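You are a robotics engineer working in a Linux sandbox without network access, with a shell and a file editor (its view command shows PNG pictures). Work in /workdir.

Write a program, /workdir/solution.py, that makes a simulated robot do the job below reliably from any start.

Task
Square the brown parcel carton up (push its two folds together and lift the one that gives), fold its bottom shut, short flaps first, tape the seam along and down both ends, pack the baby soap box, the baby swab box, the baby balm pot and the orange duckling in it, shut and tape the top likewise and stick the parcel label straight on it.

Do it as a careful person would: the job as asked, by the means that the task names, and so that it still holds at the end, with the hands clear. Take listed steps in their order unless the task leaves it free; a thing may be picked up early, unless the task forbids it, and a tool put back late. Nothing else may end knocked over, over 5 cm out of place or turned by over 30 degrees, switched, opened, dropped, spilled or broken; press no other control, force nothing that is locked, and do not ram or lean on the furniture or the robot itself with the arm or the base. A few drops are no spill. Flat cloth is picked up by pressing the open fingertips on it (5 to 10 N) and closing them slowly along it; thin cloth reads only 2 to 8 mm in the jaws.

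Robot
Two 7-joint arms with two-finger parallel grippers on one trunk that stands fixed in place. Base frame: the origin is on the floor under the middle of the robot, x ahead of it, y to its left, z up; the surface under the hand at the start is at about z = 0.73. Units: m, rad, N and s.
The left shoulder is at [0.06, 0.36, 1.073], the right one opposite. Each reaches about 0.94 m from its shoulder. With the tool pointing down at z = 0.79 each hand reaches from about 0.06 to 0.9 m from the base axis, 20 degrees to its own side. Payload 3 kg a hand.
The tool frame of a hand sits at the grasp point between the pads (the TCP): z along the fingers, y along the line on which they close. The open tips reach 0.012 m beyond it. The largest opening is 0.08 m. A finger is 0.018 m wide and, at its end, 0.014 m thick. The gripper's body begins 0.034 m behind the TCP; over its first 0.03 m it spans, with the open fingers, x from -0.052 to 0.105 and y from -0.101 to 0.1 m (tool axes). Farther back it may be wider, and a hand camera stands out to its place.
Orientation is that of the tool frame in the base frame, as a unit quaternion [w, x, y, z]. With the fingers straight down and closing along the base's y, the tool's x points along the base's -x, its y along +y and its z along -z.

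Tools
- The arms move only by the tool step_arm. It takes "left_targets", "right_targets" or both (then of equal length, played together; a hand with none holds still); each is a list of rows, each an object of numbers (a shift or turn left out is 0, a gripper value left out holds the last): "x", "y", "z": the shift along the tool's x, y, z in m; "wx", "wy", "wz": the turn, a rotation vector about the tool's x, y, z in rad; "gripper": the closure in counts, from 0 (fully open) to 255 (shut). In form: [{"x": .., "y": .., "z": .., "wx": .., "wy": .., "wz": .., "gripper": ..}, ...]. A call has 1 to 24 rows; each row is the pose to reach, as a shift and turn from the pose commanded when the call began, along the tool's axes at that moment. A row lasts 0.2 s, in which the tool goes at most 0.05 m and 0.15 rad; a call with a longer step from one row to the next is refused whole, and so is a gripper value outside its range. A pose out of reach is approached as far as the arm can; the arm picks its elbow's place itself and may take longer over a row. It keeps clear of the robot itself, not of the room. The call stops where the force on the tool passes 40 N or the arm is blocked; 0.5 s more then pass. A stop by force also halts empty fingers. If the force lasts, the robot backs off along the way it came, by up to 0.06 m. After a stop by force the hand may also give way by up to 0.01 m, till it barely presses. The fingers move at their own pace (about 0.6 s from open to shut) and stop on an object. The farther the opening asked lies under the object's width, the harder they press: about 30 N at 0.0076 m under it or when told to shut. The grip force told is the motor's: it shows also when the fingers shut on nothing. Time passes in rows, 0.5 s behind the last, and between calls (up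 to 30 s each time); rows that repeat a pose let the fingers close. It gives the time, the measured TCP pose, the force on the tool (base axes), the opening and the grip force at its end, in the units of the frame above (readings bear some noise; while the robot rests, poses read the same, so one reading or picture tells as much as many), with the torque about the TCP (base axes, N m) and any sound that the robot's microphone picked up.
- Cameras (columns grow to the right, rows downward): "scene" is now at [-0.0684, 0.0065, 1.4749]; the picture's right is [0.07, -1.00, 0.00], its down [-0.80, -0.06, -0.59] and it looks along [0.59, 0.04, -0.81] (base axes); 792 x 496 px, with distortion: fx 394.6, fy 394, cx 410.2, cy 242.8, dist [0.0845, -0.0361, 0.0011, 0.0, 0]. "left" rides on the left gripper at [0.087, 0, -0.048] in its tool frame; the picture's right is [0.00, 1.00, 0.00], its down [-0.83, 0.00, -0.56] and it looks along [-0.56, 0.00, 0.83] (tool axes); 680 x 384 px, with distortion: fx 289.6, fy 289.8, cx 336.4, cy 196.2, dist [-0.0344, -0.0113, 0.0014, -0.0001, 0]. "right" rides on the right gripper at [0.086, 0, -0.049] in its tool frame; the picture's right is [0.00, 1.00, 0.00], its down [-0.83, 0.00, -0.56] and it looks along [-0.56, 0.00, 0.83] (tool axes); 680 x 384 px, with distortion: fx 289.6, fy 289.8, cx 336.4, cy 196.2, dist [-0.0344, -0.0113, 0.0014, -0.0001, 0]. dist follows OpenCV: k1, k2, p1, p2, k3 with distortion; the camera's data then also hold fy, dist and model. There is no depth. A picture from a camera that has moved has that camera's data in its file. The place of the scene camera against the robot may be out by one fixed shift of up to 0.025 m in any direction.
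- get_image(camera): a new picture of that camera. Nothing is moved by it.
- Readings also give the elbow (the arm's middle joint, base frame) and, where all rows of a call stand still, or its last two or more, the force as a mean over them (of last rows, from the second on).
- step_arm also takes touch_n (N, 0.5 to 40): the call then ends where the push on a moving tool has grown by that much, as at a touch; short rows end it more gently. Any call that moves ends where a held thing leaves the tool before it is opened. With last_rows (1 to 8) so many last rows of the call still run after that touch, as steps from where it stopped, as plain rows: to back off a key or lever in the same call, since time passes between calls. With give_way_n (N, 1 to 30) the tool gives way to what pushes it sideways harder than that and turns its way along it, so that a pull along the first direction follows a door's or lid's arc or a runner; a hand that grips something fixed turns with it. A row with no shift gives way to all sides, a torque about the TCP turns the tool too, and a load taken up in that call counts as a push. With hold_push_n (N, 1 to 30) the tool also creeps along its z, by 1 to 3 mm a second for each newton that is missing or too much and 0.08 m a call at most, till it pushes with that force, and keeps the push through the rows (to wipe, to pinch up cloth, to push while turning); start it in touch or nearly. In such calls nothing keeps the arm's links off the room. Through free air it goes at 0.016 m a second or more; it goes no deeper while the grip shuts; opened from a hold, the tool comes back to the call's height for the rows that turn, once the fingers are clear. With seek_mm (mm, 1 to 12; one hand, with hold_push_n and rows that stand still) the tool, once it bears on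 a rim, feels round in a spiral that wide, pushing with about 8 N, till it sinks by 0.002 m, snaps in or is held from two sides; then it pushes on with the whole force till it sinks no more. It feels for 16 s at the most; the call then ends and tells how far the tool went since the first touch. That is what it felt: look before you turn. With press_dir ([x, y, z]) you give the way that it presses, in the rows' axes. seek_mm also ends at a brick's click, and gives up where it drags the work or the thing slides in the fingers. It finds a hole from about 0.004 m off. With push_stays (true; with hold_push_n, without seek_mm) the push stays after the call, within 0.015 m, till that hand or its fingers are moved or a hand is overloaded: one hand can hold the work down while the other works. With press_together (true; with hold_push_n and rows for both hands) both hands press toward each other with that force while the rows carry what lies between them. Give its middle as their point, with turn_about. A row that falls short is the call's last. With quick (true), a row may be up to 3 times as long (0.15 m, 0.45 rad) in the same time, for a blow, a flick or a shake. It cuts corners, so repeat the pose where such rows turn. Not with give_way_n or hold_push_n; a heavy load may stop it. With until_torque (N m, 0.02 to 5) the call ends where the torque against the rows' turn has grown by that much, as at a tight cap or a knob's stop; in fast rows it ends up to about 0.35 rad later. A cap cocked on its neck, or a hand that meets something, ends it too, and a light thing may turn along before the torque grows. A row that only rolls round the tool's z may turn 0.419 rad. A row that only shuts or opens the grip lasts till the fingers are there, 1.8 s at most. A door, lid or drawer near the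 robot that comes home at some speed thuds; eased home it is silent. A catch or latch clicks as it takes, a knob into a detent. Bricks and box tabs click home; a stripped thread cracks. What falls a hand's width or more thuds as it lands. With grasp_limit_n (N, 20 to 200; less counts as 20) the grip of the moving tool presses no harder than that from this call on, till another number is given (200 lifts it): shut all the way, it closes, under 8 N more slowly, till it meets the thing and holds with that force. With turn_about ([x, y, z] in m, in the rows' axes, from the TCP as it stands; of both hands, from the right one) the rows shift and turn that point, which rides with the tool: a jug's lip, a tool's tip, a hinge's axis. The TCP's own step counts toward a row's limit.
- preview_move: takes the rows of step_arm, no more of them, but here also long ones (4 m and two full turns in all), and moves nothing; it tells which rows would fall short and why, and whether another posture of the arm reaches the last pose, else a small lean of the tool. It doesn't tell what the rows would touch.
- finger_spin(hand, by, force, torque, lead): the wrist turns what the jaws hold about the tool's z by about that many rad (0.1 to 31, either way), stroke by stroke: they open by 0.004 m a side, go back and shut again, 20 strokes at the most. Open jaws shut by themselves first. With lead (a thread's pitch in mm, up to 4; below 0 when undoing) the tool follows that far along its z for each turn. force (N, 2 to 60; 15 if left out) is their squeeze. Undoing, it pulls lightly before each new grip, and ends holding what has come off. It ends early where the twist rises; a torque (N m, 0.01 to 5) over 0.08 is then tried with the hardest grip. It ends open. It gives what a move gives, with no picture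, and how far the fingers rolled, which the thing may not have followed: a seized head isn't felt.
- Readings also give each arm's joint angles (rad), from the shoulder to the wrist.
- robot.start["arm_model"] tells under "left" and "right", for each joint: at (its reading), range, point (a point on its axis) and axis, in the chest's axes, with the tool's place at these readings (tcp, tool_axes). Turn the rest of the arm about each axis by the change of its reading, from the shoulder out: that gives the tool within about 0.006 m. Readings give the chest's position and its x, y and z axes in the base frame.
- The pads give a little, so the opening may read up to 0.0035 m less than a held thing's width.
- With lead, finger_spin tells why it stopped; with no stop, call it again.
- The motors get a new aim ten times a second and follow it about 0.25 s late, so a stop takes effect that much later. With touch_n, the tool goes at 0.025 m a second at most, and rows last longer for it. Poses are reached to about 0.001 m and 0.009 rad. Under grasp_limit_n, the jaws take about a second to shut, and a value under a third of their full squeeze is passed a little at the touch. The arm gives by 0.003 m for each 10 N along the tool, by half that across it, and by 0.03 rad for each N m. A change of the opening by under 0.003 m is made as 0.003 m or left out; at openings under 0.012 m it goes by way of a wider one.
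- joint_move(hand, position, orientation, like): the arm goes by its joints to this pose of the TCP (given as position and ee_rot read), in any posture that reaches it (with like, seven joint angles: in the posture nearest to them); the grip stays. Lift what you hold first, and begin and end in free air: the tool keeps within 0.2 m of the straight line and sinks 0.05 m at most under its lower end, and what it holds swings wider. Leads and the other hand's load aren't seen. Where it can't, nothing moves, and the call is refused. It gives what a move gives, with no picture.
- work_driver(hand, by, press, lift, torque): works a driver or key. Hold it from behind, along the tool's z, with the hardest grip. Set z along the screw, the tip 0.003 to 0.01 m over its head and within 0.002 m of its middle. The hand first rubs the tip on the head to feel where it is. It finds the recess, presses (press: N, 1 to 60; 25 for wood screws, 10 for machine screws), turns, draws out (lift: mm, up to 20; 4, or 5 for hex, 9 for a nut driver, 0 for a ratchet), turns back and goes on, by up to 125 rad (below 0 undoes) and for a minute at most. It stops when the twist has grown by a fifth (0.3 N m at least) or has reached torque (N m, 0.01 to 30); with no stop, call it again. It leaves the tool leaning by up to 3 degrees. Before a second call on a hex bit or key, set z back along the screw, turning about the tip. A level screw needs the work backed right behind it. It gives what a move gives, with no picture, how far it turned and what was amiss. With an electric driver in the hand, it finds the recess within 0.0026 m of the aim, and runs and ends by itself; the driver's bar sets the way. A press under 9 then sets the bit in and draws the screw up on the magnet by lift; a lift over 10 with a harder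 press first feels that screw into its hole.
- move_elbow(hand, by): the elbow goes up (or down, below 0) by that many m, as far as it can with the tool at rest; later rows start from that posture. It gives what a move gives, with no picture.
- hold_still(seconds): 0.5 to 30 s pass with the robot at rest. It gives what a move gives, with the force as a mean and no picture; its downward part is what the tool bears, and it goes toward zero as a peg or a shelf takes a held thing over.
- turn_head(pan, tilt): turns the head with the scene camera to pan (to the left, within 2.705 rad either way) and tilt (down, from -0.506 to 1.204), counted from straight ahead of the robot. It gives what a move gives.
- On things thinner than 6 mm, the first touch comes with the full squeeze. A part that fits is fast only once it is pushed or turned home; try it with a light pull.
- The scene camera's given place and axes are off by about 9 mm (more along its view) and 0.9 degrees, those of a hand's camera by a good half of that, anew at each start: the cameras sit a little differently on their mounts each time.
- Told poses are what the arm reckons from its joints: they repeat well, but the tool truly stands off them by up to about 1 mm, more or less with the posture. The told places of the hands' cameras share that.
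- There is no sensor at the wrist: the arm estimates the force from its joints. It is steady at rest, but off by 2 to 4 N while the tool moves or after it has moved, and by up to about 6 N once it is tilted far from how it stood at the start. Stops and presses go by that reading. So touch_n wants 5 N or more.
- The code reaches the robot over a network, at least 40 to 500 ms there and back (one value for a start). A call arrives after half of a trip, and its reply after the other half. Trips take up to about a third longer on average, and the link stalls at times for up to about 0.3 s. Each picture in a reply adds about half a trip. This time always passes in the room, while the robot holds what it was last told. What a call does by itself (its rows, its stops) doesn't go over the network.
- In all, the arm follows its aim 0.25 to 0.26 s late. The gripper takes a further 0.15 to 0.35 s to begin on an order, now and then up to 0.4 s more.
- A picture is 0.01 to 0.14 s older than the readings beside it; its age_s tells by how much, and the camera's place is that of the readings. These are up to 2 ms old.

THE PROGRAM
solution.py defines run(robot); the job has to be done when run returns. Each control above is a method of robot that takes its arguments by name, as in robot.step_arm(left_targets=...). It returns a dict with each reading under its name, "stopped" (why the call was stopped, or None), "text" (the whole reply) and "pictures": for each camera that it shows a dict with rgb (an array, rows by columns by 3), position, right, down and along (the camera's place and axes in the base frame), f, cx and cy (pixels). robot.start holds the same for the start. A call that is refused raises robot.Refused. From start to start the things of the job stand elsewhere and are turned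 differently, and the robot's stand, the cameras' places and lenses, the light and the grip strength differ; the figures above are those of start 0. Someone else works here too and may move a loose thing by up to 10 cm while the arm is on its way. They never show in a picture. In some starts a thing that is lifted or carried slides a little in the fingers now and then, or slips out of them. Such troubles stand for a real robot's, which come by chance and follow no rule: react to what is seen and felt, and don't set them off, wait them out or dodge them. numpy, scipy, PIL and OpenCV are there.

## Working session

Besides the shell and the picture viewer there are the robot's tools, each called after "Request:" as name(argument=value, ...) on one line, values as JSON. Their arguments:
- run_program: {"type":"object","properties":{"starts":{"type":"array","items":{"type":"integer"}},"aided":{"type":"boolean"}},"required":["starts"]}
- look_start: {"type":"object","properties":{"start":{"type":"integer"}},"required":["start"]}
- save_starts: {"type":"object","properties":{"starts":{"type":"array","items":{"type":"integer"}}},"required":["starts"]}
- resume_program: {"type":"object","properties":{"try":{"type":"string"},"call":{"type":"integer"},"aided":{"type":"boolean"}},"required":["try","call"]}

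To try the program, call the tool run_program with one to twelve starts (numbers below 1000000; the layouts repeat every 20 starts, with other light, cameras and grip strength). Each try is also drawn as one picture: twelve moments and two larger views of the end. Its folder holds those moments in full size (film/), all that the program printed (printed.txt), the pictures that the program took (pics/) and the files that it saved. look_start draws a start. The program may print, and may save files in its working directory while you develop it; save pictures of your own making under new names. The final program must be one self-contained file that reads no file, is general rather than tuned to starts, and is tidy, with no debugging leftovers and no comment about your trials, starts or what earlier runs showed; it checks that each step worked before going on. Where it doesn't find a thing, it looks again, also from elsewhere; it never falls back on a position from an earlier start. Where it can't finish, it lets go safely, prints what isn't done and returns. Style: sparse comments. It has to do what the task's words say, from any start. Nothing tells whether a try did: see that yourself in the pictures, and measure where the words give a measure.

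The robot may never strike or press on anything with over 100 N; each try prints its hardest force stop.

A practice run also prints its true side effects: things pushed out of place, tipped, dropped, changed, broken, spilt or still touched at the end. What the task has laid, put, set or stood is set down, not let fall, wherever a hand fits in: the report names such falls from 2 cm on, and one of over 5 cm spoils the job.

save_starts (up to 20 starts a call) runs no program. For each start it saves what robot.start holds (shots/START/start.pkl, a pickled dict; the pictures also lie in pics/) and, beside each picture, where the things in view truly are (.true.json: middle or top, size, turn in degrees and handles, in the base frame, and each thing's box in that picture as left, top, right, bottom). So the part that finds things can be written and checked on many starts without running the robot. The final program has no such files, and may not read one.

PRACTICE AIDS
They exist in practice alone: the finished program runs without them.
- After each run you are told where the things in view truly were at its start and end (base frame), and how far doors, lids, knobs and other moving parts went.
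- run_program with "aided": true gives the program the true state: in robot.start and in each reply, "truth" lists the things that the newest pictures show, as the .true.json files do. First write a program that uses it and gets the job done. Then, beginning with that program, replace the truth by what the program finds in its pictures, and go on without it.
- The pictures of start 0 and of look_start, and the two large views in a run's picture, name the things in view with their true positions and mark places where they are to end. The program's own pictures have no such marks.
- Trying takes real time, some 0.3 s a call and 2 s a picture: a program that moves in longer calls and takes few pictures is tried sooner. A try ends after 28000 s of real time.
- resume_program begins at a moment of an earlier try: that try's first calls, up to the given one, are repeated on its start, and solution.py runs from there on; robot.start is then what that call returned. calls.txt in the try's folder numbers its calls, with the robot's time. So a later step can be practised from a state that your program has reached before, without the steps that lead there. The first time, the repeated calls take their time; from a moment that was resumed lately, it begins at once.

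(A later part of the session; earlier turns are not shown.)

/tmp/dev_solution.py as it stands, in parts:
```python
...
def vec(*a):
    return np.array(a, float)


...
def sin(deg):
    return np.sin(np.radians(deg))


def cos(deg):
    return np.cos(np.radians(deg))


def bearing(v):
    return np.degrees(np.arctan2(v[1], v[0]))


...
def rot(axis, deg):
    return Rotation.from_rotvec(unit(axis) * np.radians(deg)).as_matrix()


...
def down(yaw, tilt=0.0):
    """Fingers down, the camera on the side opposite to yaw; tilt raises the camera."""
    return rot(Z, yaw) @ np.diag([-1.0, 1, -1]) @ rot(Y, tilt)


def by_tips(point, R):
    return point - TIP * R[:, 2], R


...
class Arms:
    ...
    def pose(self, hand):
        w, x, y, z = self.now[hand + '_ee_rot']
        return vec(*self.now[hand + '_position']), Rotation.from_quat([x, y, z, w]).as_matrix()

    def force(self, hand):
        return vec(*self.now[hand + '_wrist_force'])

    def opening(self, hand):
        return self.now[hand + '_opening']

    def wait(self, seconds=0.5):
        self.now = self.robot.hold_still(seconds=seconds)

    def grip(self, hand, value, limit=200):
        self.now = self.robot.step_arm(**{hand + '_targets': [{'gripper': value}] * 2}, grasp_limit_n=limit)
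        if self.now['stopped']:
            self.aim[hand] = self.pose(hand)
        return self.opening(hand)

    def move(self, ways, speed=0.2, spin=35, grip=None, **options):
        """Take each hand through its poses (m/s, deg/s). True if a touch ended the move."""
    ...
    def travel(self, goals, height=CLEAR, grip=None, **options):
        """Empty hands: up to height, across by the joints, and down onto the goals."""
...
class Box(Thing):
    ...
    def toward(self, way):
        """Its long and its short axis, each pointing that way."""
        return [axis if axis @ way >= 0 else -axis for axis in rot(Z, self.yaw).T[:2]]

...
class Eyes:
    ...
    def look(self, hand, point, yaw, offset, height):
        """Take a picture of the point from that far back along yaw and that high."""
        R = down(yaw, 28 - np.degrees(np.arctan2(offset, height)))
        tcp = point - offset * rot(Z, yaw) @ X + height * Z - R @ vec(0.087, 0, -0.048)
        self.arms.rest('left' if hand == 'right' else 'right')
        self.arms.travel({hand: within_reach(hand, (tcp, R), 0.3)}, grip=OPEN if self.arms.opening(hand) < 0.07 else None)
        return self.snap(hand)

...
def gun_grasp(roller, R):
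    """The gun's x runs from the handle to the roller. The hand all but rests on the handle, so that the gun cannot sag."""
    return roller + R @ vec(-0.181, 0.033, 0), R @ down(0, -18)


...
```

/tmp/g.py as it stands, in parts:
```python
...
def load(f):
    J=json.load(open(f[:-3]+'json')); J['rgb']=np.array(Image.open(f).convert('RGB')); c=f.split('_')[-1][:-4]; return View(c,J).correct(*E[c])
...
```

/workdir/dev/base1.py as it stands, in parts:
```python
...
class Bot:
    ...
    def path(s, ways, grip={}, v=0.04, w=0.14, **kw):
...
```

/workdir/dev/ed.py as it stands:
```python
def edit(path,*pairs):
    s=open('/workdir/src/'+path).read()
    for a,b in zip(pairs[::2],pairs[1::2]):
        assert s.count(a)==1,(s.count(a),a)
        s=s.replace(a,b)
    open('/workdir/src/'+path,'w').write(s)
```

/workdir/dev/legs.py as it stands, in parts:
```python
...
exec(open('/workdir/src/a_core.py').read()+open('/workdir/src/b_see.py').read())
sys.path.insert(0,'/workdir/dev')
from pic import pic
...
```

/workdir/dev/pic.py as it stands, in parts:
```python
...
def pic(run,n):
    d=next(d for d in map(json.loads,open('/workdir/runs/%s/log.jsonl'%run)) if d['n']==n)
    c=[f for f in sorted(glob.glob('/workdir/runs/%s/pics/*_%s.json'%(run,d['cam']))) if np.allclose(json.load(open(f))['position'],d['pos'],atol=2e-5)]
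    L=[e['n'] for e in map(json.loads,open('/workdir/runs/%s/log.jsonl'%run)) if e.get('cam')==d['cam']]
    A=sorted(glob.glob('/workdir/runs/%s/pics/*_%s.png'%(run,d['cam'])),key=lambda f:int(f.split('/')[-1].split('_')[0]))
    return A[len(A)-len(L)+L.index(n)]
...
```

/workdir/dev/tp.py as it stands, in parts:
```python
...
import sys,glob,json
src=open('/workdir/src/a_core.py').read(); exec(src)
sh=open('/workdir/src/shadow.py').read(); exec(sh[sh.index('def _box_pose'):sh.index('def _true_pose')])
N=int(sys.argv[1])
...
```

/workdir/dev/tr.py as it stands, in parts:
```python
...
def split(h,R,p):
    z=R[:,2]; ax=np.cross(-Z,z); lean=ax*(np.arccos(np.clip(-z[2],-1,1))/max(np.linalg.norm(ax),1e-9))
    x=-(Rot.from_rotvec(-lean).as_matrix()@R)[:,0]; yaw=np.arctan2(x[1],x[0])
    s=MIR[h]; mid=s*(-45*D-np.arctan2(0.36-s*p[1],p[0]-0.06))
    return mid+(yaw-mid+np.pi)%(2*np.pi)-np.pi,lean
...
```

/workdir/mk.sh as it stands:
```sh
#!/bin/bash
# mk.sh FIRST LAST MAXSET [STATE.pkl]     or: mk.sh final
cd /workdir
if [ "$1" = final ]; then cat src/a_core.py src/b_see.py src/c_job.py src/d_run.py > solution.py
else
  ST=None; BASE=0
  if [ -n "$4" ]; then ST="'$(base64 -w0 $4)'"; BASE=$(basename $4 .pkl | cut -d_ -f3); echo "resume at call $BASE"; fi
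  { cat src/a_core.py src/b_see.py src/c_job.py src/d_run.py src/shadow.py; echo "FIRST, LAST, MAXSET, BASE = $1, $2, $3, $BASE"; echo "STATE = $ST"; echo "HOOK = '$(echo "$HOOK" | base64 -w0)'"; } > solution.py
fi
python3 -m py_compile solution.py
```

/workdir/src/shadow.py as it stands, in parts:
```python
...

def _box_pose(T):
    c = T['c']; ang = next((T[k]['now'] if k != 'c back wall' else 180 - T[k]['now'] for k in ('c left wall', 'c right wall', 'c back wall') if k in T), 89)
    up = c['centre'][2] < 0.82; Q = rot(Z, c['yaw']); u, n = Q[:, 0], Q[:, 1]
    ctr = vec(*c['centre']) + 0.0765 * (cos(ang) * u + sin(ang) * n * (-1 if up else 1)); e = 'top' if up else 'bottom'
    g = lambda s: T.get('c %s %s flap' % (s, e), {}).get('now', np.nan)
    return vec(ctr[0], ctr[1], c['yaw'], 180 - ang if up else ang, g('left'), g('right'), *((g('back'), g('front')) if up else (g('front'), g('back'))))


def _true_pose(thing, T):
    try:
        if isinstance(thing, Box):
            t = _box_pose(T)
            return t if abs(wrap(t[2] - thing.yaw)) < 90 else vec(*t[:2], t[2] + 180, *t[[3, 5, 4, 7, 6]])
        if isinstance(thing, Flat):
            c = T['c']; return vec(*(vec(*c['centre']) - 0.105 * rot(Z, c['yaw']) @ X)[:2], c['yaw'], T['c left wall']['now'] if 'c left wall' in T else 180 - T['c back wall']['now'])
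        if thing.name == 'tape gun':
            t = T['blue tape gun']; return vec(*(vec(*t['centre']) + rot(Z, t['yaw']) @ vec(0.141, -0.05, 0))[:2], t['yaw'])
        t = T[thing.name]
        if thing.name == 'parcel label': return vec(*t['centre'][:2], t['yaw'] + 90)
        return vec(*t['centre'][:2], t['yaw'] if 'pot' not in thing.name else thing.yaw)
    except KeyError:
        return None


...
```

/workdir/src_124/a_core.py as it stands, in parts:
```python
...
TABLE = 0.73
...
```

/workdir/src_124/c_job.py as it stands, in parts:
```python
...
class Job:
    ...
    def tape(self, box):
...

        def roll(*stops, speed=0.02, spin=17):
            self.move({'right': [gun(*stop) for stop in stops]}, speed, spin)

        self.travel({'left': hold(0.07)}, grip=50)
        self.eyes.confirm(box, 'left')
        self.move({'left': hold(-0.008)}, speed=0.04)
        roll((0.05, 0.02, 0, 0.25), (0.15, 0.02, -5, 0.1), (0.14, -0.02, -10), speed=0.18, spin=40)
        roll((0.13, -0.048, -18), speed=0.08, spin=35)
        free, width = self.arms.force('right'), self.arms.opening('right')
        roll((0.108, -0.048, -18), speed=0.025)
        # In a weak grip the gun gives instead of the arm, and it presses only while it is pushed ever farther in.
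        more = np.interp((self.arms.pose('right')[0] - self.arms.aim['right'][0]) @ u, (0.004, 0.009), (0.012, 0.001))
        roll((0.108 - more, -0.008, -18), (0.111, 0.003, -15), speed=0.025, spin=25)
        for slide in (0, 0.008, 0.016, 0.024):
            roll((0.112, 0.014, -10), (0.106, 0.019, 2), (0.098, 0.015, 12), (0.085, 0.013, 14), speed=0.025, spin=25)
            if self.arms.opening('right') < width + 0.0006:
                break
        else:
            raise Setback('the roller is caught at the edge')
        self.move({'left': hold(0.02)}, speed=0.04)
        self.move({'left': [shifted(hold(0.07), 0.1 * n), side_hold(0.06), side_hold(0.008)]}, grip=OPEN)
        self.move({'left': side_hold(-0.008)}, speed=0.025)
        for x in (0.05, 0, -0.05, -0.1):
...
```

Request:
resume_program(try="125_start231", call=198, aided=true)

```text
start 231: the program ran to its end; ended at 475 s after 58 calls; force stops 0; side effects: pc gun is still touched; picture: runs/126_start231/film.png
truly, at the start (base frame, m): baby soap box middle [0.389, 0.242, 0.754], turned -36.0 degrees; brown parcel carton inside top [0.442, -0.311, 0.808], turned 48.0 degrees; baby swab box middle [0.439, 0.113, 0.759], turned -26.0 degrees; baby balm pot middle [0.346, 0.166, 0.758], turned -120.0 degrees; orange duckling middle [0.482, 0.189, 0.761], turned 170.0 degrees; parcel label middle [0.624, 0.174, 0.805], turned -110.0 degrees; label feeder middle [0.649, 0.165, 0.767], turned -110.0 degrees; brown parcel carton left bottom flap middle [0.452, -0.36, 0.738], turned to 0.0 degrees (shut 90.0, open 0.0); brown parcel carton left wall middle [0.385, -0.3, 0.738], turned to 2.0 degrees (shut 90.0, open 0.0); brown parcel carton front bottom flap middle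 [0.475, -0.34, 0.732], turned to 0.0 degrees (shut 90.0, open 0.0); brown parcel carton back bottom flap middle [0.576, -0.229, 0.741], turned to 0.0 degrees (shut 90.0, open 0.0); brown parcel carton back wall middle [0.506, -0.166, 0.741], turned to 178.0 degrees (shut 90.0, open 0.0); brown parcel carton left top flap middle [0.319, -0.24, 0.738], turned to 0.0 degrees (shut 90.0, open 0.0); brown parcel carton front top flap middle [0.336, -0.215, 0.732], turned to 0.0 degrees (shut 90.0, open 0.0); brown parcel carton right wall middle [0.526, -0.144, 0.734], turned to 2.0 degrees (shut 90.0, open 0.0); blue tape gun middle [0.461, -0.536, 0.759], turned -3.0 degrees
truly, at the end (base frame, m): brown parcel carton middle [0.431, -0.104, 0.861], turned -150.0 degrees; baby soap box middle [0.389, 0.242, 0.754], turned -36.0 degrees; baby swab box middle [0.439, 0.113, 0.759], turned -26.0 degrees; baby balm pot middle [0.346, 0.166, 0.758], turned -120.0 degrees; orange duckling middle [0.482, 0.189, 0.761], turned 170.0 degrees; parcel label middle [0.624, 0.174, 0.805], turned -110.0 degrees; blue tape gun middle [0.654, -0.064, 1.028], turned -152.0 degrees; brown parcel carton left bottom flap middle [0.528, -0.136, 0.915], turned to 87.4 degrees (shut 90.0, open 0.0); brown parcel carton left wall middle [0.561, -0.117, 0.861], turned to 89.5 degrees (shut 90.0, open 0.0); brown parcel carton back bottom flap middle [0.493, -0.214, 0.944], turned to 44.5 degrees (shut 90.0, open 0.0); brown parcel carton front bottom flap middle [0.446, -0.13, 0.941], turned to 52.0 degrees (shut 90.0, open 0.0); brown parcel carton back wall middle [0.506, -0.237, 0.861], turned to 90.5 degrees (shut 90.0, open 0.0); brown parcel carton right bottom flap middle [0.409,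 -0.205, 0.915], turned to 86.8 degrees (shut 90.0, open 0.0); parcel leaflet middle [0.825, -0.217, 0.863], turned -107.0 degrees; brown parcel carton front top flap middle [0.431, -0.104, 0.768], turned to 0.2 degrees (shut 90.0, open 0.0); brown parcel carton back top flap middle [0.506, -0.237, 0.768], turned to 0.9 degrees (shut 90.0, open 0.0)
truly, parts that move: brown parcel carton left bottom flap turns from 90 (shut) to 0 (open) degrees: 0 at the start, 0 to 112.9 on the way, 87.4 at the end; brown parcel carton left wall turns from 90 (shut) to 0 (open) degrees: 2 at the start, 2 to 135 on the way, 89.5 at the end; brown parcel carton front bottom flap turns from 90 (shut) to 0 (open) degrees: 0 at the start, -0.5 to 90.3 on the way, 52 at the end; brown parcel carton back bottom flap turns from 90 (shut) to 0 (open) degrees: 0 at the start, -12.9 to 90.3 on the way, 44.5 at the end; brown parcel carton back wall turns from 90 (shut) to 0 (open) degrees: 178 at the start, 45 to 178 on the way, 90.5 at the end; brown parcel carton left top flap turns from 90 (shut) to 0 (open) degrees: 0 at the start, -1.4 to 0 on the way, -1.3 at the end; brown parcel carton front top flap turns from 90 (shut) to 0 (open) degrees: 0 at the start, -0.6 to 1.9 on the way, 0.2 at the end; brown parcel carton right wall turns from 90 (shut) to 0 (open) degrees: 2 at the start, 2 to 135 on the way, 89.5 at the end
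[0.042, 0.621, 0.155, 1.435, 1.026, 1.724, 1.18] [0.3091, -0.3369, 1.2828]
0.1885
   0.455
   5
   -18: every row is in reach
   -25: every row is in reach
   -32: every row is in reach
   -40: every row is in reach
   -48: right hand would fall short: row 1 (row 1: the arm is stretched; short by 0.027 m and 0.14 rad; no clear postu
0.1885
   0.455
   -5
   -18: every row is in reach
   -25: every row is in reach
   -32: every row is in reach
   -40: every row is in reach
   -48: every row is in reach
0.1885
   0.43
   5
   -18: every row is in reach
   -25: every row is in reach
   -32: every row is in reach
   -40: every row is in reach
   -48: every row is in reach
0.1885
   0.43
   -5
   -18: every row is in reach
   -25: every row is in reach
   -32: every row is in reach
   -40: every row is in reach
   -48: every row is in reach
0.1155
   0.455
   5
   -18: every row is in reach
   -25: every row is in reach
   -32: every row is in reach
   -40: right hand would fall short: row 1 (row 1: the arm is stretched; short by 0.011 m and 0.035 rad; no clear post
   -48: right hand would fall short: row 1 (row 1: the arm is stretched; short by 0.046 m and 0.157 rad; no clear post
0.1155
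   0.455
   -5
   -18: every row is in reach
   -25: every row is in reach
   -32: every row is in reach
   -40: every row is in reach
   -48: right hand would fall short: row 1 (row 1: the arm is stretched; short by 0.018 m and 0.052 rad; no clear post
0.1155
   0.43
   5
   -18: every row is in reach
   -25: every row is in reach
   -32: every row is in reach
   -40: every row is in reach
   -48: right hand would fall short: row 1 (row 1: the arm is stretched; short by 0.013 m and 0.035 rad; no clear post
0.1155
   0.43
   -5
   -18: every row is in reach
   -25: every row is in reach
   -32: every row is in reach
   -40: every row is in reach
   -48: every row is in reach
```

```bash
cd /workdir && sed -n '/^class Gun/,/^def /p' src/b_see.py | head -70; cat dev/pic.py; grep -n "" runs/125_start231/calls.txt | sed -n 218,226p | cut -c1-200; python3 - <<'EOF'
import json
L=[json.loads(l) for l in open('/workdir/runs/125_start231/log.jsonl')]
for e in L:
    if 208<=e['n']<=212 and e['T']: print(e['n'], {k:v for k,v in e['T'].items() if k!='c'})
EOF
```

```text
class Gun(Thing):
    """The tape gun, placed by its roller. It lies on its side plate, or after a fall rolled and pitched like this."""

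    def __init__(self, pose, roll=0, pitch=0):
        handle = block((-0.293, -0.164), (0.0235, 0.0425), (0.0145, 0.0435))
        parts = handle, drum(-0.105, 0.06, 0.0357, (0.056, 0.0561))
        if roll:
            parts = [part @ (rot(Y, -pitch) @ rot(X, roll)).T for part in (handle, drum(-0.105, 0.06, 0.052, (0.004, 0.055)))]
            parts = [part + (*(handle - parts[0]).mean(0)[:2], -np.vstack(parts)[:, 2].min()) for part in parts]
        super().__init__('tape gun', 'right', rigid(*parts), blue_or_brown if roll else blue, pose, (0.03, 0.03, 10), 0.012,
                         range(-180, 180, 10), [(0, 0.02, 0.4), (150, 0.06, 0.4)] if roll else [(0, 0.02, 0.3)])
        self.pose, self.roll, self.pitch, self.least_share = pose, roll, pitch, 0.38 if roll else FOUND

    def point(self, x):
        """On the middle line of its handle, if it lies flat."""
        return placed(self.pose, [vec(x, 0.033, 0.029)])[0]

    def hub(self):
        """The top of its roll."""
        roll = self.model(self.pose)[1]
        return vec(*roll.mean(0)[:2], roll[:, 2].max())

    def fallen(self):
        """The ways in which it comes to rest. They share its pose."""
        return [Gun(self.pose, *lie) for lie in ((180, 0), (-90, 21), (-90, -30), (90, 0))] + [self]


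class Flat(Thing):
    """The carton as it lies on its side."""

    def __init__(self):
        super().__init__('carton', 'right', lying_carton, card, (0.36, -0.17, 0, 2), (0.03, 0.03, 10, 2), 0.02,
                         range(-60, 61, 10), [(90, 0.17, 0.36), (-30, 0.1, 0.38)])

    def match(self, views, radius):
        pose, _ = super().match(views, radius)
        return max((fit(self.model, (*pose[:3], angle), self.spread, views, card, 0.03) for angle in (2, 10, 18, 26, 34, 42)),
                   key=lambda found: found[1])


class Box(Thing):
    """The squared carton, standing with its upper hinges at the given height."""

    def __init__(self, height):
        self.height = height
        super().__init__('carton', 'right', standing_carton(height), card, (0, 0, 0, 90, 0, 0, 0, 0),
                         (0.03, 0.03, 10, 3, 8, 8, 8, 8), 0.015, range(0, 180, 15),
                         [(yaw, 0.21, 0.27 + height / 2) for yaw in (135, -45)])

    @property
    def rim(self):
        return self.place + (TABLE + self.height) * Z

    @property
    def shorts(self):
        return self.pose[4:6]

    @property
    def longs(self):
        return self.pose[6:]

    def toward(self, way):
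        """Its long and its short axis, each pointing that way."""
        return [axis if axis @ way >= 0 else -axis for axis in rot(Z, self.yaw).T[:2]]

    def bend(self, side):
        """The inward bend of the flap on that side."""
        return self.pose[4 + np.argmax(np.outer((side @ rot(Z, self.yaw))[:2], (-1, 1)))]

    def patch(self, xs, ys, zs):
"""pic.py RUN CALL...: path of the picture taken at these get_image calls"""
import sys,glob,json,numpy as np
def pic(run,n):
    d=next(d for d in map(json.loads,open('/workdir/runs/%s/log.jsonl'%run)) if d['n']==n)
    c=[f for f in sorted(glob.glob('/workdir/runs/%s/pics/*_%s.json'%(run,d['cam']))) if np.allclose(json.load(open(f))['position'],d['pos'],atol=2e-5)]
    L=[e['n'] for e in map(json.loads,open('/workdir/runs/%s/log.jsonl'%run)) if e.get('cam')==d['cam']]
    A=sorted(glob.glob('/workdir/runs/%s/pics/*_%s.png'%(run,d['cam'])),key=lambda f:int(f.split('/')[-1].split('_')[0]))
    return A[len(A)-len(L)+L.index(n)]
if __name__=='__main__': print(*[pic(sys.argv[1],int(n)) for n in sys.argv[2:]])
218:218 464.5 s get_image
219:219 467.6 s step_arm
220:220 473.2 s step_arm
221:221 474.5 s step_arm
222:222 476.3 s step_arm
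223:223 479.7 s step_arm
224:224 485.2 s step_arm
225:225 486.8 s step_arm
226:226 492.3 s step_arm
208 {'baby soap box': {'centre': [0.389, 0.242, 0.754], 'yaw': -36.0, 'tilt': 0}, 'c inside': {'top': [0.469, -0.17, 0.911], 'yaw': -150.0}, 'baby swab box': {'centre': [0.439, 0.113, 0.759], 'yaw': -26.0, 'tilt': 0}, 'baby balm pot': {'centre': [0.346, 0.166, 0.758], 'yaw': -120.0, 'tilt': 0}, 'orange duckling': {'centre': [0.482, 0.189, 0.761], 'yaw': 170.0, 'tilt': 0}, 'parcel label': {'centre': [0.624, 0.174, 0.805], 'yaw': -110.0, 'tilt': 0}, 'blue tape gun': {'centre': [0.511, -0.61, 0.759], 'yaw': 0.0, 'tilt': 0}, 'c back wall': {'centre': [0.506, -0.237, 0.861], 'now': 90.5}, 'c back bottom flap': {'centre': [0.493, -0.214, 0.944], 'now': 44.5}, 'c right bottom flap': {'centre': [0.409, -0.205, 0.915], 'now': 86.8}, 'c right wall': {'centre': [0.376, -0.224, 0.861], 'now': 89.5}, 'c back top flap': {'centre': [0.506, -0.237, 0.768], 'now': 0.9}}
209 {'baby soap box': {'centre': [0.389, 0.242, 0.754], 'yaw': -36.0, 'tilt': 0}, 'c inside': {'top': [0.469, -0.17, 0.911], 'yaw': -150.0}, 'baby swab box': {'centre': [0.439, 0.113, 0.759], 'yaw': -26.0, 'tilt': 0}, 'baby balm pot': {'centre': [0.346, 0.166, 0.758], 'yaw': -120.0, 'tilt': 0}, 'orange duckling': {'centre': [0.482, 0.189, 0.761], 'yaw': 170.0, 'tilt': 0}, 'parcel label': {'centre': [0.624, 0.174, 0.805], 'yaw': -110.0, 'tilt': 0}, 'blue tape gun': {'centre': [0.511, -0.61, 0.759], 'yaw': 0.0, 'tilt': 0}, 'c back bottom flap': {'centre': [0.493, -0.214, 0.944], 'now': 44.5}, 'c back wall': {'centre': [0.506, -0.237, 0.861], 'now': 90.5}, 'c right bottom flap': {'centre': [0.409, -0.205, 0.915], 'now': 86.8}}
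210 {'baby soap box': {'centre': [0.389, 0.242, 0.754], 'yaw': -36.0, 'tilt': 0}, 'c inside': {'top': [0.469, -0.17, 0.911], 'yaw': -150.0}, 'baby swab box': {'centre': [0.439, 0.113, 0.759], 'yaw': -26.0, 'tilt': 0}, 'baby balm pot': {'centre': [0.346, 0.166, 0.758], 'yaw': -120.0, 'tilt': 0}, 'orange duckling': {'centre': [0.482, 0.189, 0.761], 'yaw': 170.0, 'tilt': 0}, 'parcel label': {'centre': [0.624, 0.174, 0.805], 'yaw': -110.0, 'tilt': 0}, 'blue tape gun': {'centre': [0.511, -0.61, 0.759], 'yaw': 0.0, 'tilt': 0}, 'c back bottom flap': {'centre': [0.493, -0.214, 0.944], 'now': 44.5}, 'c back wall': {'centre': [0.506, -0.237, 0.861], 'now': 90.5}}
211 {'baby soap box': {'centre': [0.389, 0.242, 0.754], 'yaw': -36.0, 'tilt': 0}, 'c inside': {'top': [0.469, -0.17, 0.911], 'yaw': -150.0}, 'baby swab box': {'centre': [0.439, 0.113, 0.759], 'yaw': -26.0, 'tilt': 0}, 'baby balm pot': {'centre': [0.346, 0.166, 0.758], 'yaw': -120.0, 'tilt': 0}, 'orange duckling': {'centre': [0.482, 0.189, 0.761], 'yaw': 170.0, 'tilt': 0}, 'parcel label': {'centre': [0.624, 0.174, 0.805], 'yaw': -110.0, 'tilt': 0}, 'blue tape gun': {'centre': [0.511, -0.61, 0.759], 'yaw': 0.0, 'tilt': 0}, 'c back wall': {'centre': [0.506, -0.237, 0.861], 'now': 90.5}, 'c back top flap': {'centre': [0.506, -0.237, 0.768], 'now': 0.9}, 'c right wall': {'centre': [0.376, -0.224, 0.861], 'now': 89.5}, 'c right top flap': {'centre': [0.376, -0.223, 0.772], 'now': 0.7}, 'c back bottom flap': {'centre': [0.493, -0.214, 0.944], 'now': 44.5}, 'c right bottom flap': {'centre': [0.409, -0.205, 0.915], 'now': 86.8}}
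212 {'baby soap box': {'centre': [0.389, 0.242, 0.754], 'yaw': -36.0, 'tilt': 0}, 'c inside': {'top': [0.469, -0.17, 0.911], 'yaw': -150.0}, 'baby swab box': {'centre': [0.439, 0.113, 0.759], 'yaw': -26.0, 'tilt': 0}, 'baby balm pot': {'centre': [0.346, 0.166, 0.758], 'yaw': -120.0, 'tilt': 0}, 'orange duckling': {'centre': [0.482, 0.189, 0.761], 'yaw': 170.0, 'tilt': 0}, 'parcel label': {'centre': [0.624, 0.174, 0.805], 'yaw': -110.0, 'tilt': 0}, 'blue tape gun': {'centre': [0.511, -0.61, 0.759], 'yaw': 0.0, 'tilt': 0}, 'c back wall': {'centre': [0.506, -0.237, 0.861], 'now': 90.5}, 'c back top flap': {'centre': [0.506, -0.237, 0.768], 'now': 0.9}, 'c back bottom flap': {'centre': [0.493, -0.214, 0.944], 'now': 44.5}}
```

```bash
cd /workdir && python3 - <<'EOF'
import json,glob
f=sorted(glob.glob('/workdir/shots/*/pics/*right*.true.json'))
print(len(f))
for g in f[:3]:
    J=json.load(open(g))
    for t in (J if isinstance(J,list) else J.get('things',J)):
        if 'gun' in str(t): print(t)
EOF
ls runs/126_start231/film | head -20
```

```text
20
{'name': 'blue tape gun', 'centre': [0.422, -0.579, 0.759], 'size': [0.307, 0.125, 0.058], 'yaw': -1.0, 'tilt': 0, 'foot_top_z': [0.73, 0.788], 'handles': [[0.328, -0.595, 0.759]], 'box': [250, -115, 351, 190]}
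00_0s.png
01_26s.png
02_49s.png
03_79s.png
04_102s.png
05_129s.png
06_157s.png
07_197s.png
08_246s.png
09_308s.png
10_387s.png
11_475s.png
```

```bash
cd /workdir && cat > /tmp/hook.py <<'EOF'
import types
def tape(self, box):
    u = box.toward(X)[0]
    n, top, slide = np.cross(Z, u), box.rim + 0.002 * Z, 0.0
    def hold(z):
        return by_tips(top - 0.085 * u + z * Z, rot(u, -4) @ down(bearing(u)))
    def gun(x, z, lean, aside=0.0):
        handle = Z * cos(lean) - u * sin(lean)
        return gun_grasp(top + x * u + z * Z - aside * n + slide * handle, np.column_stack([-handle, np.cross(n, handle), -n]))
    def roll(*stops, speed=0.02, spin=17):
        self.move({'right': [gun(*stop) for stop in stops]}, speed, spin)
    def rd():
        self.arms.wait(0.5)
        a = self.arms
        return np.r_[a.force('right') @ u, a.force('right')[2], vec(*a.now['right_wrist_torque']) @ n, a.opening('right') * 1e3, (a.pose('right')[0] - a.aim['right'][0]) @ u * 1e3]
    print('flat', self.arms.now['right_wrist_force'], self.arms.now['right_wrist_torque'])
    self.travel({'left': hold(0.07)}, grip=50)
    self.move({'left': hold(-0.008)}, speed=0.04)
    roll((0.05, 0.02, 0, 0.25), (0.15, 0.02, -5, 0.1), (0.14, -0.02, -10), speed=0.18, spin=40)
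    for lean in (-6, -18, -32):
        roll((0.125, -0.048, lean), speed=0.04, spin=25)
        f0 = rd(); print(lean, 'free', f0.round(2))
        for x in (0.118, 0.114, 0.111, 0.108, 0.104, 0.100):
            roll((x, -0.048, lean))
            print('   ', x, (rd() - f0).round(2))
        roll((0.125, -0.048, lean))
        print('    back', (rd() - f0).round(2))
        self.arms.grip('right', 255)
        print('    regrip', (rd() - f0).round(2))
    raise KeyboardInterrupt
job.tape = types.MethodType(tape, job)
EOF
HOOK="$(cat /tmp/hook.py)" ./mk.sh 4 4 3 runs/125_start231/state_4_198.pkl
```

```text
resume at call 198
```

Request:
resume_program(try="125_start231", call=198)

```text
start 231: the program ran to its end; ended at 541 s after 75 calls; force stops 0; side effects: pc carton back bottom is still touched; pc carton front bottom is still touched; pc gun is still touched; picture: runs/127_start231/film.png
truly, at the start (base frame, m): baby soap box middle [0.389, 0.242, 0.754], turned -36.0 degrees; brown parcel carton inside top [0.442, -0.311, 0.808], turned 48.0 degrees; baby swab box middle [0.439, 0.113, 0.759], turned -26.0 degrees; baby balm pot middle [0.346, 0.166, 0.758], turned -120.0 degrees; orange duckling middle [0.482, 0.189, 0.761], turned 170.0 degrees; parcel label middle [0.624, 0.174, 0.805], turned -110.0 degrees; label feeder middle [0.649, 0.165, 0.767], turned -110.0 degrees; brown parcel carton left bottom flap middle [0.452, -0.36, 0.738], turned to 0.0 degrees (shut 90.0, open 0.0); brown parcel carton left wall middle [0.385, -0.3, 0.738], turned to 2.0 degrees (shut 90.0, open 0.0); brown parcel carton front bottom flap middle [0.475, -0.34, 0.732], turned to 0.0 degrees (shut 90.0, open 0.0); brown parcel carton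 back bottom flap middle [0.576, -0.229, 0.741], turned to 0.0 degrees (shut 90.0, open 0.0); brown parcel carton back wall middle [0.506, -0.166, 0.741], turned to 178.0 degrees (shut 90.0, open 0.0); brown parcel carton left top flap middle [0.319, -0.24, 0.738], turned to 0.0 degrees (shut 90.0, open 0.0); brown parcel carton front top flap middle [0.336, -0.215, 0.732], turned to 0.0 degrees (shut 90.0, open 0.0); brown parcel carton right wall middle [0.526, -0.144, 0.734], turned to 2.0 degrees (shut 90.0, open 0.0); blue tape gun middle [0.461, -0.536, 0.759], turned -3.0 degrees
truly, at the end (base frame, m): brown parcel carton middle [0.43, -0.104, 0.861], turned -150.0 degrees; baby soap box middle [0.389, 0.242, 0.754], turned -36.0 degrees; baby swab box middle [0.439, 0.113, 0.759], turned -26.0 degrees; baby balm pot middle [0.346, 0.166, 0.758], turned -120.0 degrees; orange duckling middle [0.482, 0.189, 0.761], turned 170.0 degrees; parcel label middle [0.624, 0.174, 0.805], turned -110.0 degrees; brown parcel carton right bottom flap middle [0.409, -0.205, 0.913], turned to 90.0 degrees (shut 90.0, open 0.0); brown parcel carton right wall middle [0.376, -0.224, 0.861], turned to 89.7 degrees (shut 90.0, open 0.0); blue tape gun middle [0.676, -0.054, 0.958], turned -149.0 degrees; brown parcel carton back bottom flap middle [0.487, -0.205, 0.921], turned to 84.4 degrees (shut 90.0, open 0.0); brown parcel carton front bottom flap middle [0.449, -0.137, 0.917], turned to 90.3 degrees (shut 90.0, open 0.0); brown parcel carton back wall middle [0.506, -0.238, 0.861], turned to 90.3 degrees (shut 90.0, open 0.0); brown parcel carton right top flap middle [0.376, -0.224, 0.772], turned to 0.7 degrees (shut 90.0, open 0.0); brown parcel carton front top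 flap middle [0.431, -0.104, 0.768], turned to 0.2 degrees (shut 90.0, open 0.0); brown parcel carton left wall middle [0.561, -0.118, 0.861], turned to 89.7 degrees (shut 90.0, open 0.0); brown parcel carton left top flap middle [0.562, -0.117, 0.772], turned to -1.3 degrees (shut 90.0, open 0.0)
truly, parts that move: brown parcel carton left bottom flap turns from 90 (shut) to 0 (open) degrees: 0 at the start, 0 to 90 on the way, 90 at the end; brown parcel carton left wall turns from 90 (shut) to 0 (open) degrees: 2 at the start, 2 to 89.7 on the way, 89.7 at the end; brown parcel carton front bottom flap turns from 90 (shut) to 0 (open) degrees: 0 at the start, 0 to 90.3 on the way, 90.3 at the end; brown parcel carton back bottom flap turns from 90 (shut) to 0 (open) degrees: 0 at the start, 0 to 84.4 on the way, 84.4 at the end; brown parcel carton back wall turns from 90 (shut) to 0 (open) degrees: 178 at the start, 90.3 to 178 on the way, 90.3 at the end; brown parcel carton left top flap turns from 90 (shut) to 0 (open) degrees: 0 at the start, -1.3 to 0 on the way, -1.3 at the end; brown parcel carton front top flap turns from 90 (shut) to 0 (open) degrees: 0 at the start, 0 to 0.2 on the way, 0.2 at the end; brown parcel carton right wall turns from 90 (shut) to 0 (open) degrees: 2 at the start, 2 to 89.7 on the way, 89.7 at the end
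flat [0.4, 1.0, -5.0] [-0.1, 0.39, -0.11]
-6 free [-0.89 -4.9   0.22 22.1   0.56]
    0.118 [ 2.13  0.8  -0.47  0.    0.72]
    0.114 [ 3.6  -0.3  -0.55  0.    1.09]
    0.111 [ 3.84  0.9  -0.67  0.4   0.39]
    0.108 [ 4.17  1.2  -0.67  0.5   0.71]
    0.104 [ 4.58  0.3  -0.79  1.1   0.84]
    0.1 [ 3.73  0.   -0.84  1.5   0.75]
    back [-1.41 -0.8  -0.02  0.   -0.47]
    regrip [-1.36 -0.8  -0.02  0.   -0.47]
-18 free [-2.33 -2.9   0.09 22.1  -0.26]
    0.118 [ 4.49 -1.7  -0.27  0.    1.26]
    0.114 [ 4.68 -2.1  -0.47  0.2   1.21]
    0.111 [ 4.73 -2.9  -0.48  0.5   0.63]
    0.108 [ 4.94 -3.2  -0.55  0.8   1.14]
    0.104 [ 5.87 -1.4  -0.55  1.5   1.14]
    0.1 [ 5.68 -2.5  -0.5   1.7   1.66]
    back [ 0.81 -2.5   0.08  0.    0.45]
    regrip [ 0.81 -2.6   0.07  0.    0.5 ]
-32 free [-1.45 -5.4  -0.03 22.1  -0.13]
    0.118 [ 3.49 -0.9  -0.44  0.1   1.  ]
    0.114 [ 4.09  0.6  -0.42  0.5   1.33]
    0.111 [ 4.53 -0.1  -0.44  0.8   1.5 ]
    0.108 [ 5.1  -0.2  -0.42  1.3   1.69]
    0.104 [ 4.54 -0.1  -0.47  1.7   1.6 ]
    0.1 [ 6.1   0.5  -0.41  2.3   2.09]
    back [-0.95  0.1   0.05  0.    0.26]
    regrip [-0.95  0.1   0.06  0.    0.26]
```

```bash
cd /workdir && ls -d runs/1[01]*/log.jsonl | tr '\n' ' ' ; cat > dev/tq.py <<'EOF'
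"""tq.py RUNGLOB: per pass: far wall x/op, top z, near wall x/op"""
import sys,glob,json
src=open('/workdir/src/a_core.py').read(); exec(src)
sh=open('/workdir/src/shadow.py').read(); exec(sh[sh.index('def _box_pose'):sh.index('def _true_pose')])
for d in [d for p in sys.argv[1:] for d in sorted(glob.glob('/workdir/runs/'+p))]:
    try: L=[json.loads(l) for l in open(d+'/log.jsonl')]
    except OSError: continue
    T={}; o=[]
    for e in L:
        T.update(e['T']); fn=e['at'].split('>')[-1]
        if not fn.startswith('roll:') or e['m']!='step_arm':
            if fn.startswith('put_gun') and o: print(d.split('/')[-1],*o,sep='|'); o=[]
            continue
        b=_box_pose(T); u=rot(Z,b[2])@X; u*=np.sign(u[0]); n=np.cross(Z,u); top=vec(b[0],b[1],TABLE+(0.1135 if T['c']['centre'][2]<0.82 else 0.1865)+0.002)
        p,q,_,op,F,*G=e['tool']['right']; R=Rotation.from_quat(q[1:]+q[:1]).as_matrix()@down(0,-18).T; r=vec(*p)-R@vec(-0.181,0.033,0)
        x,z=(r-top)@u*1e3,(r-top)[2]*1e3
        if (100<x<120 and z<8) or (70<x<95) or abs(x+50)<8 or (-128<x<-105 and z<-45): o.append('%.0f %.0f o%.1f'%(x,z,op*1e3))
EOF
python3 dev/tq.py '109_*' '11[0-7]_*' '125_*'
```

```text
runs/100_start126/log.jsonl runs/101_start126/log.jsonl runs/102_start126/log.jsonl runs/103_start131/log.jsonl runs/104_start0/log.jsonl runs/104_start1/log.jsonl runs/104_start10/log.jsonl runs/104_start12/log.jsonl runs/104_start17/log.jsonl runs/104_start19/log.jsonl runs/104_start2/log.jsonl runs/104_start5/log.jsonl runs/105_start10/log.jsonl runs/106_start11/log.jsonl runs/106_start12/log.jsonl runs/106_start19/log.jsonl runs/106_start2/log.jsonl runs/106_start55/log.jsonl runs/106_start68/log.jsonl runs/109_start212/log.jsonl runs/109_start213/log.jsonl runs/109_start217/log.jsonl runs/115_start217/log.jsonl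 runs/116_start212/log.jsonl runs/117_start68/log.jsonl 
```

```bash
cd /workdir && sleep 1; python3 dev/tq.py '104_*' '106_*' '109_*' '11[0-7]_*' '125_*' 2>&1 | tail -50; python3 - <<'EOF'
import json
L=[json.loads(l) for l in open('/workdir/runs/125_start231/log.jsonl')]
for e in L[219:226]: print(e['n'], e['m'], e['at'])
EOF
```

```text
220 step_arm seal:1403>tape:1438
221 step_arm seal:1403>tape:1439
222 step_arm seal:1403>tape:1441
223 step_arm seal:1403>tape:1444
224 step_arm seal:1403>tape:1446
225 step_arm seal:1403>tape:1446
226 step_arm seal:1403>tape:1446
```

```bash
cd /workdir && sed -i "s/fn.startswith('roll:')/fn.startswith(('roll:','tape:'))/" dev/tq.py && sed -i "s/        if (100<x<120/        if o and o[-1].startswith('%.0f '%x) or (70<x<95 and any(70<float(a.split()[0])<95 for a in o)): continue\n        if (100<x<120/" dev/tq.py && python3 dev/tq.py '104_*' '106_*' '109_*' '11[0-7]_*' '125_*' 2>&1 | cut -c1-170| tail -50
```

```text
104_start0|114 -49 o22.4|112 3 o22.8|91 15 o23.1|-48 20 o22.1|-124 -53 o22.1
104_start1|117 -50 o22.4|112 3 o22.7|84 14 o22.0|-50 15 o22.0|-121 -56 o22.1
104_start12|114 -49 o22.4|113 4 o22.7|86 13 o22.0|-47 13 o22.0|-116 -56 o22.7
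104_start17|116 -50 o22.3|113 3 o22.6|88 14 o22.1|-49 14 o22.1|-117 -55 o22.6
104_start19|114 -49 o22.7|112 3 o22.7|86 14 o22.1|-49 14 o22.1|-119 -56 o22.4
104_start5|119 -49 o22.1|114 4 o22.4|86 13 o22.1|-46 13 o22.1|-121 -57 o21.8
106_start11|119 -49 o22.2|115 3 o22.4|87 14 o22.0|-46 14 o22.0|-121 -57 o22.0
106_start12|114 -49 o22.7|113 4 o22.7|88 14 o22.0|-48 14 o22.0|-117 -55 o22.7
106_start19|115 -50 o22.4|113 3 o22.7|84 14 o22.1|-48 14 o22.1|-119 -56 o22.4
106_start2|117 -50 o22.4|114 3 o22.6|86 14 o22.0|-50 14 o22.0|-118 -56 o22.6
106_start55|84 19 o22.1
106_start55|118 -50 o22.3|115 3 o22.5|86 13 o22.1|-48 13 o22.1|-120 -59 o22.1
109_start212|116 -49 o22.3|113 4 o22.6|85 13 o22.1|-46 14 o22.1|-120 -56 o22.2
109_start213|117 -50 o22.2|112 2 o22.7|84 14 o22.1|-51 14 o22.1|-122 -56 o22.1
109_start213|118 -50 o22.2|114 3 o22.6|85 14 o22.1|-48 13 o22.1|-122 -58 o21.9
109_start217|114 -49 o22.7|112 4 o22.7|86 15 o22.0|-48 15 o22.0|-116 -54 o22.7
109_start217|113 -49 o22.7|112 3 o22.7|85 14 o22.0|-50 14 o22.0|-117 -55 o22.7
109_start217|112 -49 o22.7|86 15 o22.0|-49 15 o22.0|-117 -54 o22.7
109_start217|112 -50 o22.7|111 3 o23.1|85 15 o22.0|-51 14 o22.0|-117 -53 o22.7
109_start217|112 -49 o22.7|85 13 o22.0|-49 14 o22.0|-117 -56 o22.7
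115_start217|114 -48 o22.7|113 4 o22.7|87 15 o22.0|-48 15 o22.0|-115 -55 o23.4
116_start212|115 -49 o22.5|113 2 o22.6|84 13 o22.1|-50 13 o22.1|-119 -57 o22.3
117_start68|114 -48 o22.4|113 4 o22.8|85 15 o22.0|-47 15 o22.0|-115 -55 o23.2
125_start231|113 -49 o22.9|112 2 o22.9|89 14 o24.1|-49 19 o22.1|-121 -52 o22.8
125_start231|111 -49 o22.9|86 17 o22.1|-51 16 o22.1|-115 -53 o23.4
```

```bash
cd /workdir && cat > /tmp/e.py <<'EOF'
import sys; sys.path.insert(0,'/workdir/dev')
from ed import edit
edit('c_job.py', """        roll((0.13, -0.048, -18), speed=0.08, spin=35)
""", """        roll((0.13, -0.048, -6), speed=0.08, spin=35)
""", "roll((0.108, -0.048, -18), speed=0.025)", "roll((0.108, -0.048, -6), speed=0.025)",
"roll((0.108 - more, -0.008, -18), (0.111, 0.003, -15), speed=0.025, spin=25)", "roll((0.108 - more, -0.008, -6), (0.111, 0.003, -6), speed=0.025, spin=25)",
"roll((0.112, 0.014, -10), (0.106", "roll((0.112, 0.014, -6), (0.106")
EOF
python3 /tmp/e.py
cat > /tmp/hook.py <<'EOF'
import types
put = job.put_gun
def ends_taped(pose):
    put(pose)
    box = job.carton
    for out in (box.toward(-X)[0], box.toward(X)[0]):
        job.eyes.look('right', box.rim + 0.109 * out, bearing(-out) - 35, 0.14, 0.22)
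    raise KeyboardInterrupt
job.put_gun = ends_taped
EOF
cp /tmp/hook.py dev/hook_ends.py
HOOK="$(cat /tmp/hook.py)" ./mk.sh 4 4 3 runs/125_start231/state_4_198.pkl
```

```text
resume at call 198
```

Request:
resume_program(try="125_start231", call=198, aided=true)

```text
start 231: the program ran to its end; ended at 563 s after 54 calls; force stops 0; side effects: none; picture: runs/128_start231/film.png
truly, at the start (base frame, m): baby soap box middle [0.389, 0.242, 0.754], turned -36.0 degrees; brown parcel carton inside top [0.442, -0.311, 0.808], turned 48.0 degrees; baby swab box middle [0.439, 0.113, 0.759], turned -26.0 degrees; baby balm pot middle [0.346, 0.166, 0.758], turned -120.0 degrees; orange duckling middle [0.482, 0.189, 0.761], turned 170.0 degrees; parcel label middle [0.624, 0.174, 0.805], turned -110.0 degrees; label feeder middle [0.649, 0.165, 0.767], turned -110.0 degrees; brown parcel carton left bottom flap middle [0.452, -0.36, 0.738], turned to 0.0 degrees (shut 90.0, open 0.0); brown parcel carton left wall middle [0.385, -0.3, 0.738], turned to 2.0 degrees (shut 90.0, open 0.0); brown parcel carton front bottom flap middle [0.475, -0.34, 0.732], turned to 0.0 degrees (shut 90.0, open 0.0); brown parcel carton back bottom flap middle [0.576, -0.229, 0.741], turned to 0.0 degrees (shut 90.0, open 0.0); brown parcel carton back wall middle [0.506, -0.166, 0.741], turned to 178.0 degrees (shut 90.0, open 0.0); brown parcel carton left top flap middle [0.319, -0.24, 0.738], turned to 0.0 degrees (shut 90.0, open 0.0); brown parcel carton front top flap middle [0.336, -0.215, 0.732], turned to 0.0 degrees (shut 90.0, open 0.0); brown parcel carton right wall middle [0.526, -0.144, 0.734], turned to 2.0 degrees (shut 90.0, open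 0.0); blue tape gun middle [0.461, -0.536, 0.759], turned -3.0 degrees
truly, at the end (base frame, m): brown parcel carton middle [0.43, -0.104, 0.861], turned -150.0 degrees; baby soap box middle [0.389, 0.242, 0.754], turned -36.0 degrees; brown parcel carton inside top [0.469, -0.17, 0.911], turned -150.0 degrees; baby swab box middle [0.439, 0.113, 0.759], turned -26.0 degrees; baby balm pot middle [0.346, 0.166, 0.758], turned -120.0 degrees; orange duckling middle [0.482, 0.189, 0.761], turned 170.0 degrees; parcel label middle [0.624, 0.174, 0.805], turned -110.0 degrees; brown parcel carton left bottom flap middle [0.528, -0.136, 0.913], turned to 89.9 degrees (shut 90.0, open 0.0); brown parcel carton back bottom flap middle [0.487, -0.204, 0.917], turned to 90.3 degrees (shut 90.0, open 0.0); brown parcel carton left wall middle [0.561, -0.117, 0.861], turned to 89.6 degrees (shut 90.0, open 0.0); brown parcel carton front bottom flap middle [0.449, -0.137, 0.917], turned to 90.3 degrees (shut 90.0, open 0.0); brown parcel carton back wall middle [0.506, -0.237, 0.861], turned to 90.4 degrees (shut 90.0, open 0.0); brown parcel carton right bottom flap middle [0.409, -0.205, 0.913], turned to 89.9 degrees (shut 90.0, open 0.0); brown parcel carton left top flap middle [0.562, -0.117, 0.772], turned to -1.3 degrees (shut 90.0, open 0.0); brown parcel carton right wall middle [0.376, -0.224, 0.861], turned to 89.6 degrees (shut 90.0, open 0.0); parcel leaflet middle [0.825, -0.217, 0.863], turned -107.0 degrees
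truly, parts that move: brown parcel carton left bottom flap turns from 90 (shut) to 0 (open) degrees: 0 at the start, 0 to 90 on the way, 89.9 at the end; brown parcel carton left wall turns from 90 (shut) to 0 (open) degrees: 2 at the start, 2 to 89.7 on the way, 89.6 at the end; brown parcel carton front bottom flap turns from 90 (shut) to 0 (open) degrees: 0 at the start, 0 to 90.3 on the way, 90.3 at the end; brown parcel carton back bottom flap turns from 90 (shut) to 0 (open) degrees: 0 at the start, 0 to 90.3 on the way, 90.3 at the end; brown parcel carton back wall turns from 90 (shut) to 0 (open) degrees: 178 at the start, 90.3 to 178 on the way, 90.4 at the end; brown parcel carton left top flap turns from 90 (shut) to 0 (open) degrees: 0 at the start, -1.3 to 0 on the way, -1.3 at the end; brown parcel carton front top flap turns from 90 (shut) to 0 (open) degrees: 0 at the start, 0 to 0.9 on the way, 0.4 at the end; brown parcel carton right wall turns from 90 (shut) to 0 (open) degrees: 2 at the start, 2 to 89.7 on the way, 89.6 at the end
```

```bash
cd /workdir && python3 dev/tq.py '128_*'; python3 dev/ez.py 128_start231
```

```text
128_start231|112 -49 o22.8|86 16 o22.1|-48 16 o22.1|-115 -54 o23.4
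```

View /tmp/ez.png

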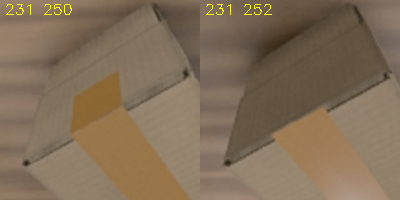

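```bash
cd /workdir && python3 - <<'EOF'
import json,sys,cv2,numpy as np
sys.path.insert(0,'dev')
from pic import pic
L=[json.loads(l) for l in open('runs/128_start231/log.jsonl')]
c=[(e['n'],e['at']) for e in L if e['m']=='get_image']
print(c)
n=[a for a,b in c if 'take_gun' in b][0]
f=pic('128_start231',n); J=json.load(open(f[:-3]+'json'))
im=cv2.imread(f)
xs=np.arange(0.33,0.70,0.0004); ys=np.arange(-0.52,-0.70,-0.0004)
P=np.stack([*np.meshgrid(xs,ys),np.full((len(ys),len(xs)),0.76)],-1)
q=(P-J['position'])@np.array([J['right'],J['down'],J['along']]).T
px=np.float32(np.array([J['cx'],J['cy']])+J['f']*q[...,:2]/q[...,2:])
o=cv2.remap(im,px[...,0],px[...,1],cv2.INTER_CUBIC)
cv2.circle(o,(int((0.651-0.33)/0.0004),int((0.66-0.52)/0.0004)),3,(0,0,255),-1)
cv2.imwrite('/tmp/g.png',o); print(J['position'])
EOF
```

```text
[(203, 'find:793>look:765>snap:756'), (205, 'find:793>look:765>snap:756'), (208, 'find:793>look:765>snap:756'), (212, 'take_gun:992>confirm:806>snap:756'), (218, 'tape:1436>confirm:806>snap:756'), (250, 'ends_taped:7>look:765>snap:756'), (252, 'ends_taped:7>look:765>snap:756')]
[0.3726, -0.6278, 0.8396]
```

View /tmp/g.png

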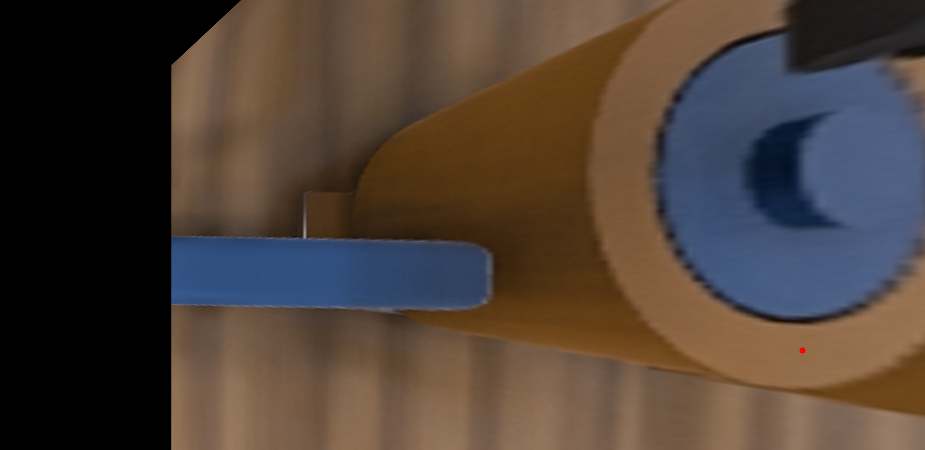

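```bash
cd /workdir && python3 - <<'EOF'
import json,sys,cv2,numpy as np
sys.path.insert(0,'dev')
from pic import pic
f=pic('128_start231',208); J=json.load(open(f[:-3]+'json'))
im=cv2.imread(f)
xs=np.arange(0.33,0.70,0.0004); ys=np.arange(-0.52,-0.70,-0.0004)
P=np.stack([*np.meshgrid(xs,ys),np.full((len(ys),len(xs)),0.76)],-1)
q=(P-J['position'])@np.array([J['right'],J['down'],J['along']]).T
px=np.float32(np.array([J['cx'],J['cy']])+J['f']*q[...,:2]/q[...,2:])
o=cv2.remap(im,px[...,0],px[...,1],cv2.INTER_CUBIC)
o=np.uint8(255*(o/255.)**0.7)
cv2.circle(o,(int((0.651-0.33)/0.0004),int((0.66-0.52)/0.0004)),3,(0,0,255),-1)
cv2.imwrite('/tmp/g.png',o); print(J['position'])
EOF
```

```text
[0.4508, -0.6009, 1.0666]
```

View /tmp/g.png

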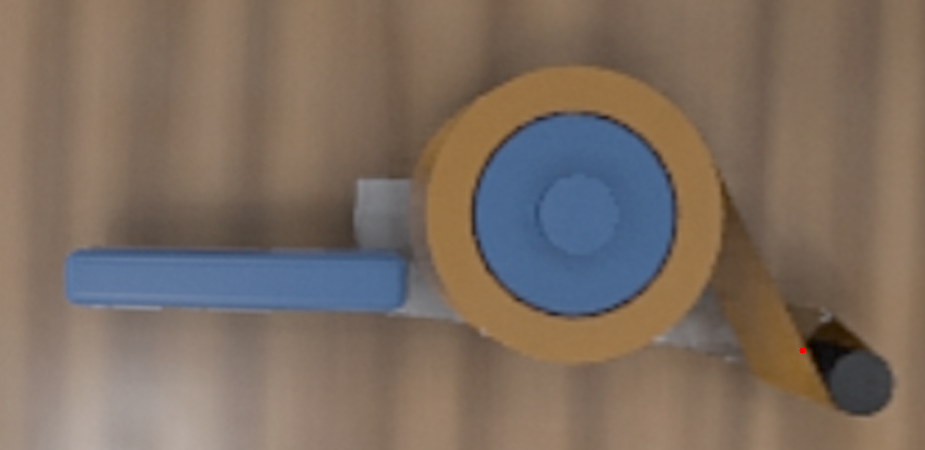

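```bash
cd /workdir && cat > /tmp/e.py <<'EOF'
import sys; sys.path.insert(0,'/workdir/dev')
from ed import edit
edit('c_job.py', "roll((0.13, -0.048, -6), speed=0.08, spin=35)", "roll((0.135, -0.048, 6), speed=0.08, spin=35)", "roll((0.108, -0.048, -6), speed=0.025)", "roll((0.108, -0.048, 6), speed=0.025)",
"roll((0.108 - more, -0.008, -6), (0.111, 0.003, -6), speed=0.025, spin=25)", "roll((0.108 - more, -0.008, 6), (0.111, 0.003, 0), speed=0.025, spin=25)")
EOF
python3 /tmp/e.py
HOOK="$(cat dev/hook_ends.py)" ./mk.sh 4 4 3 runs/125_start231/state_4_198.pkl
```

```text
resume at call 198
```

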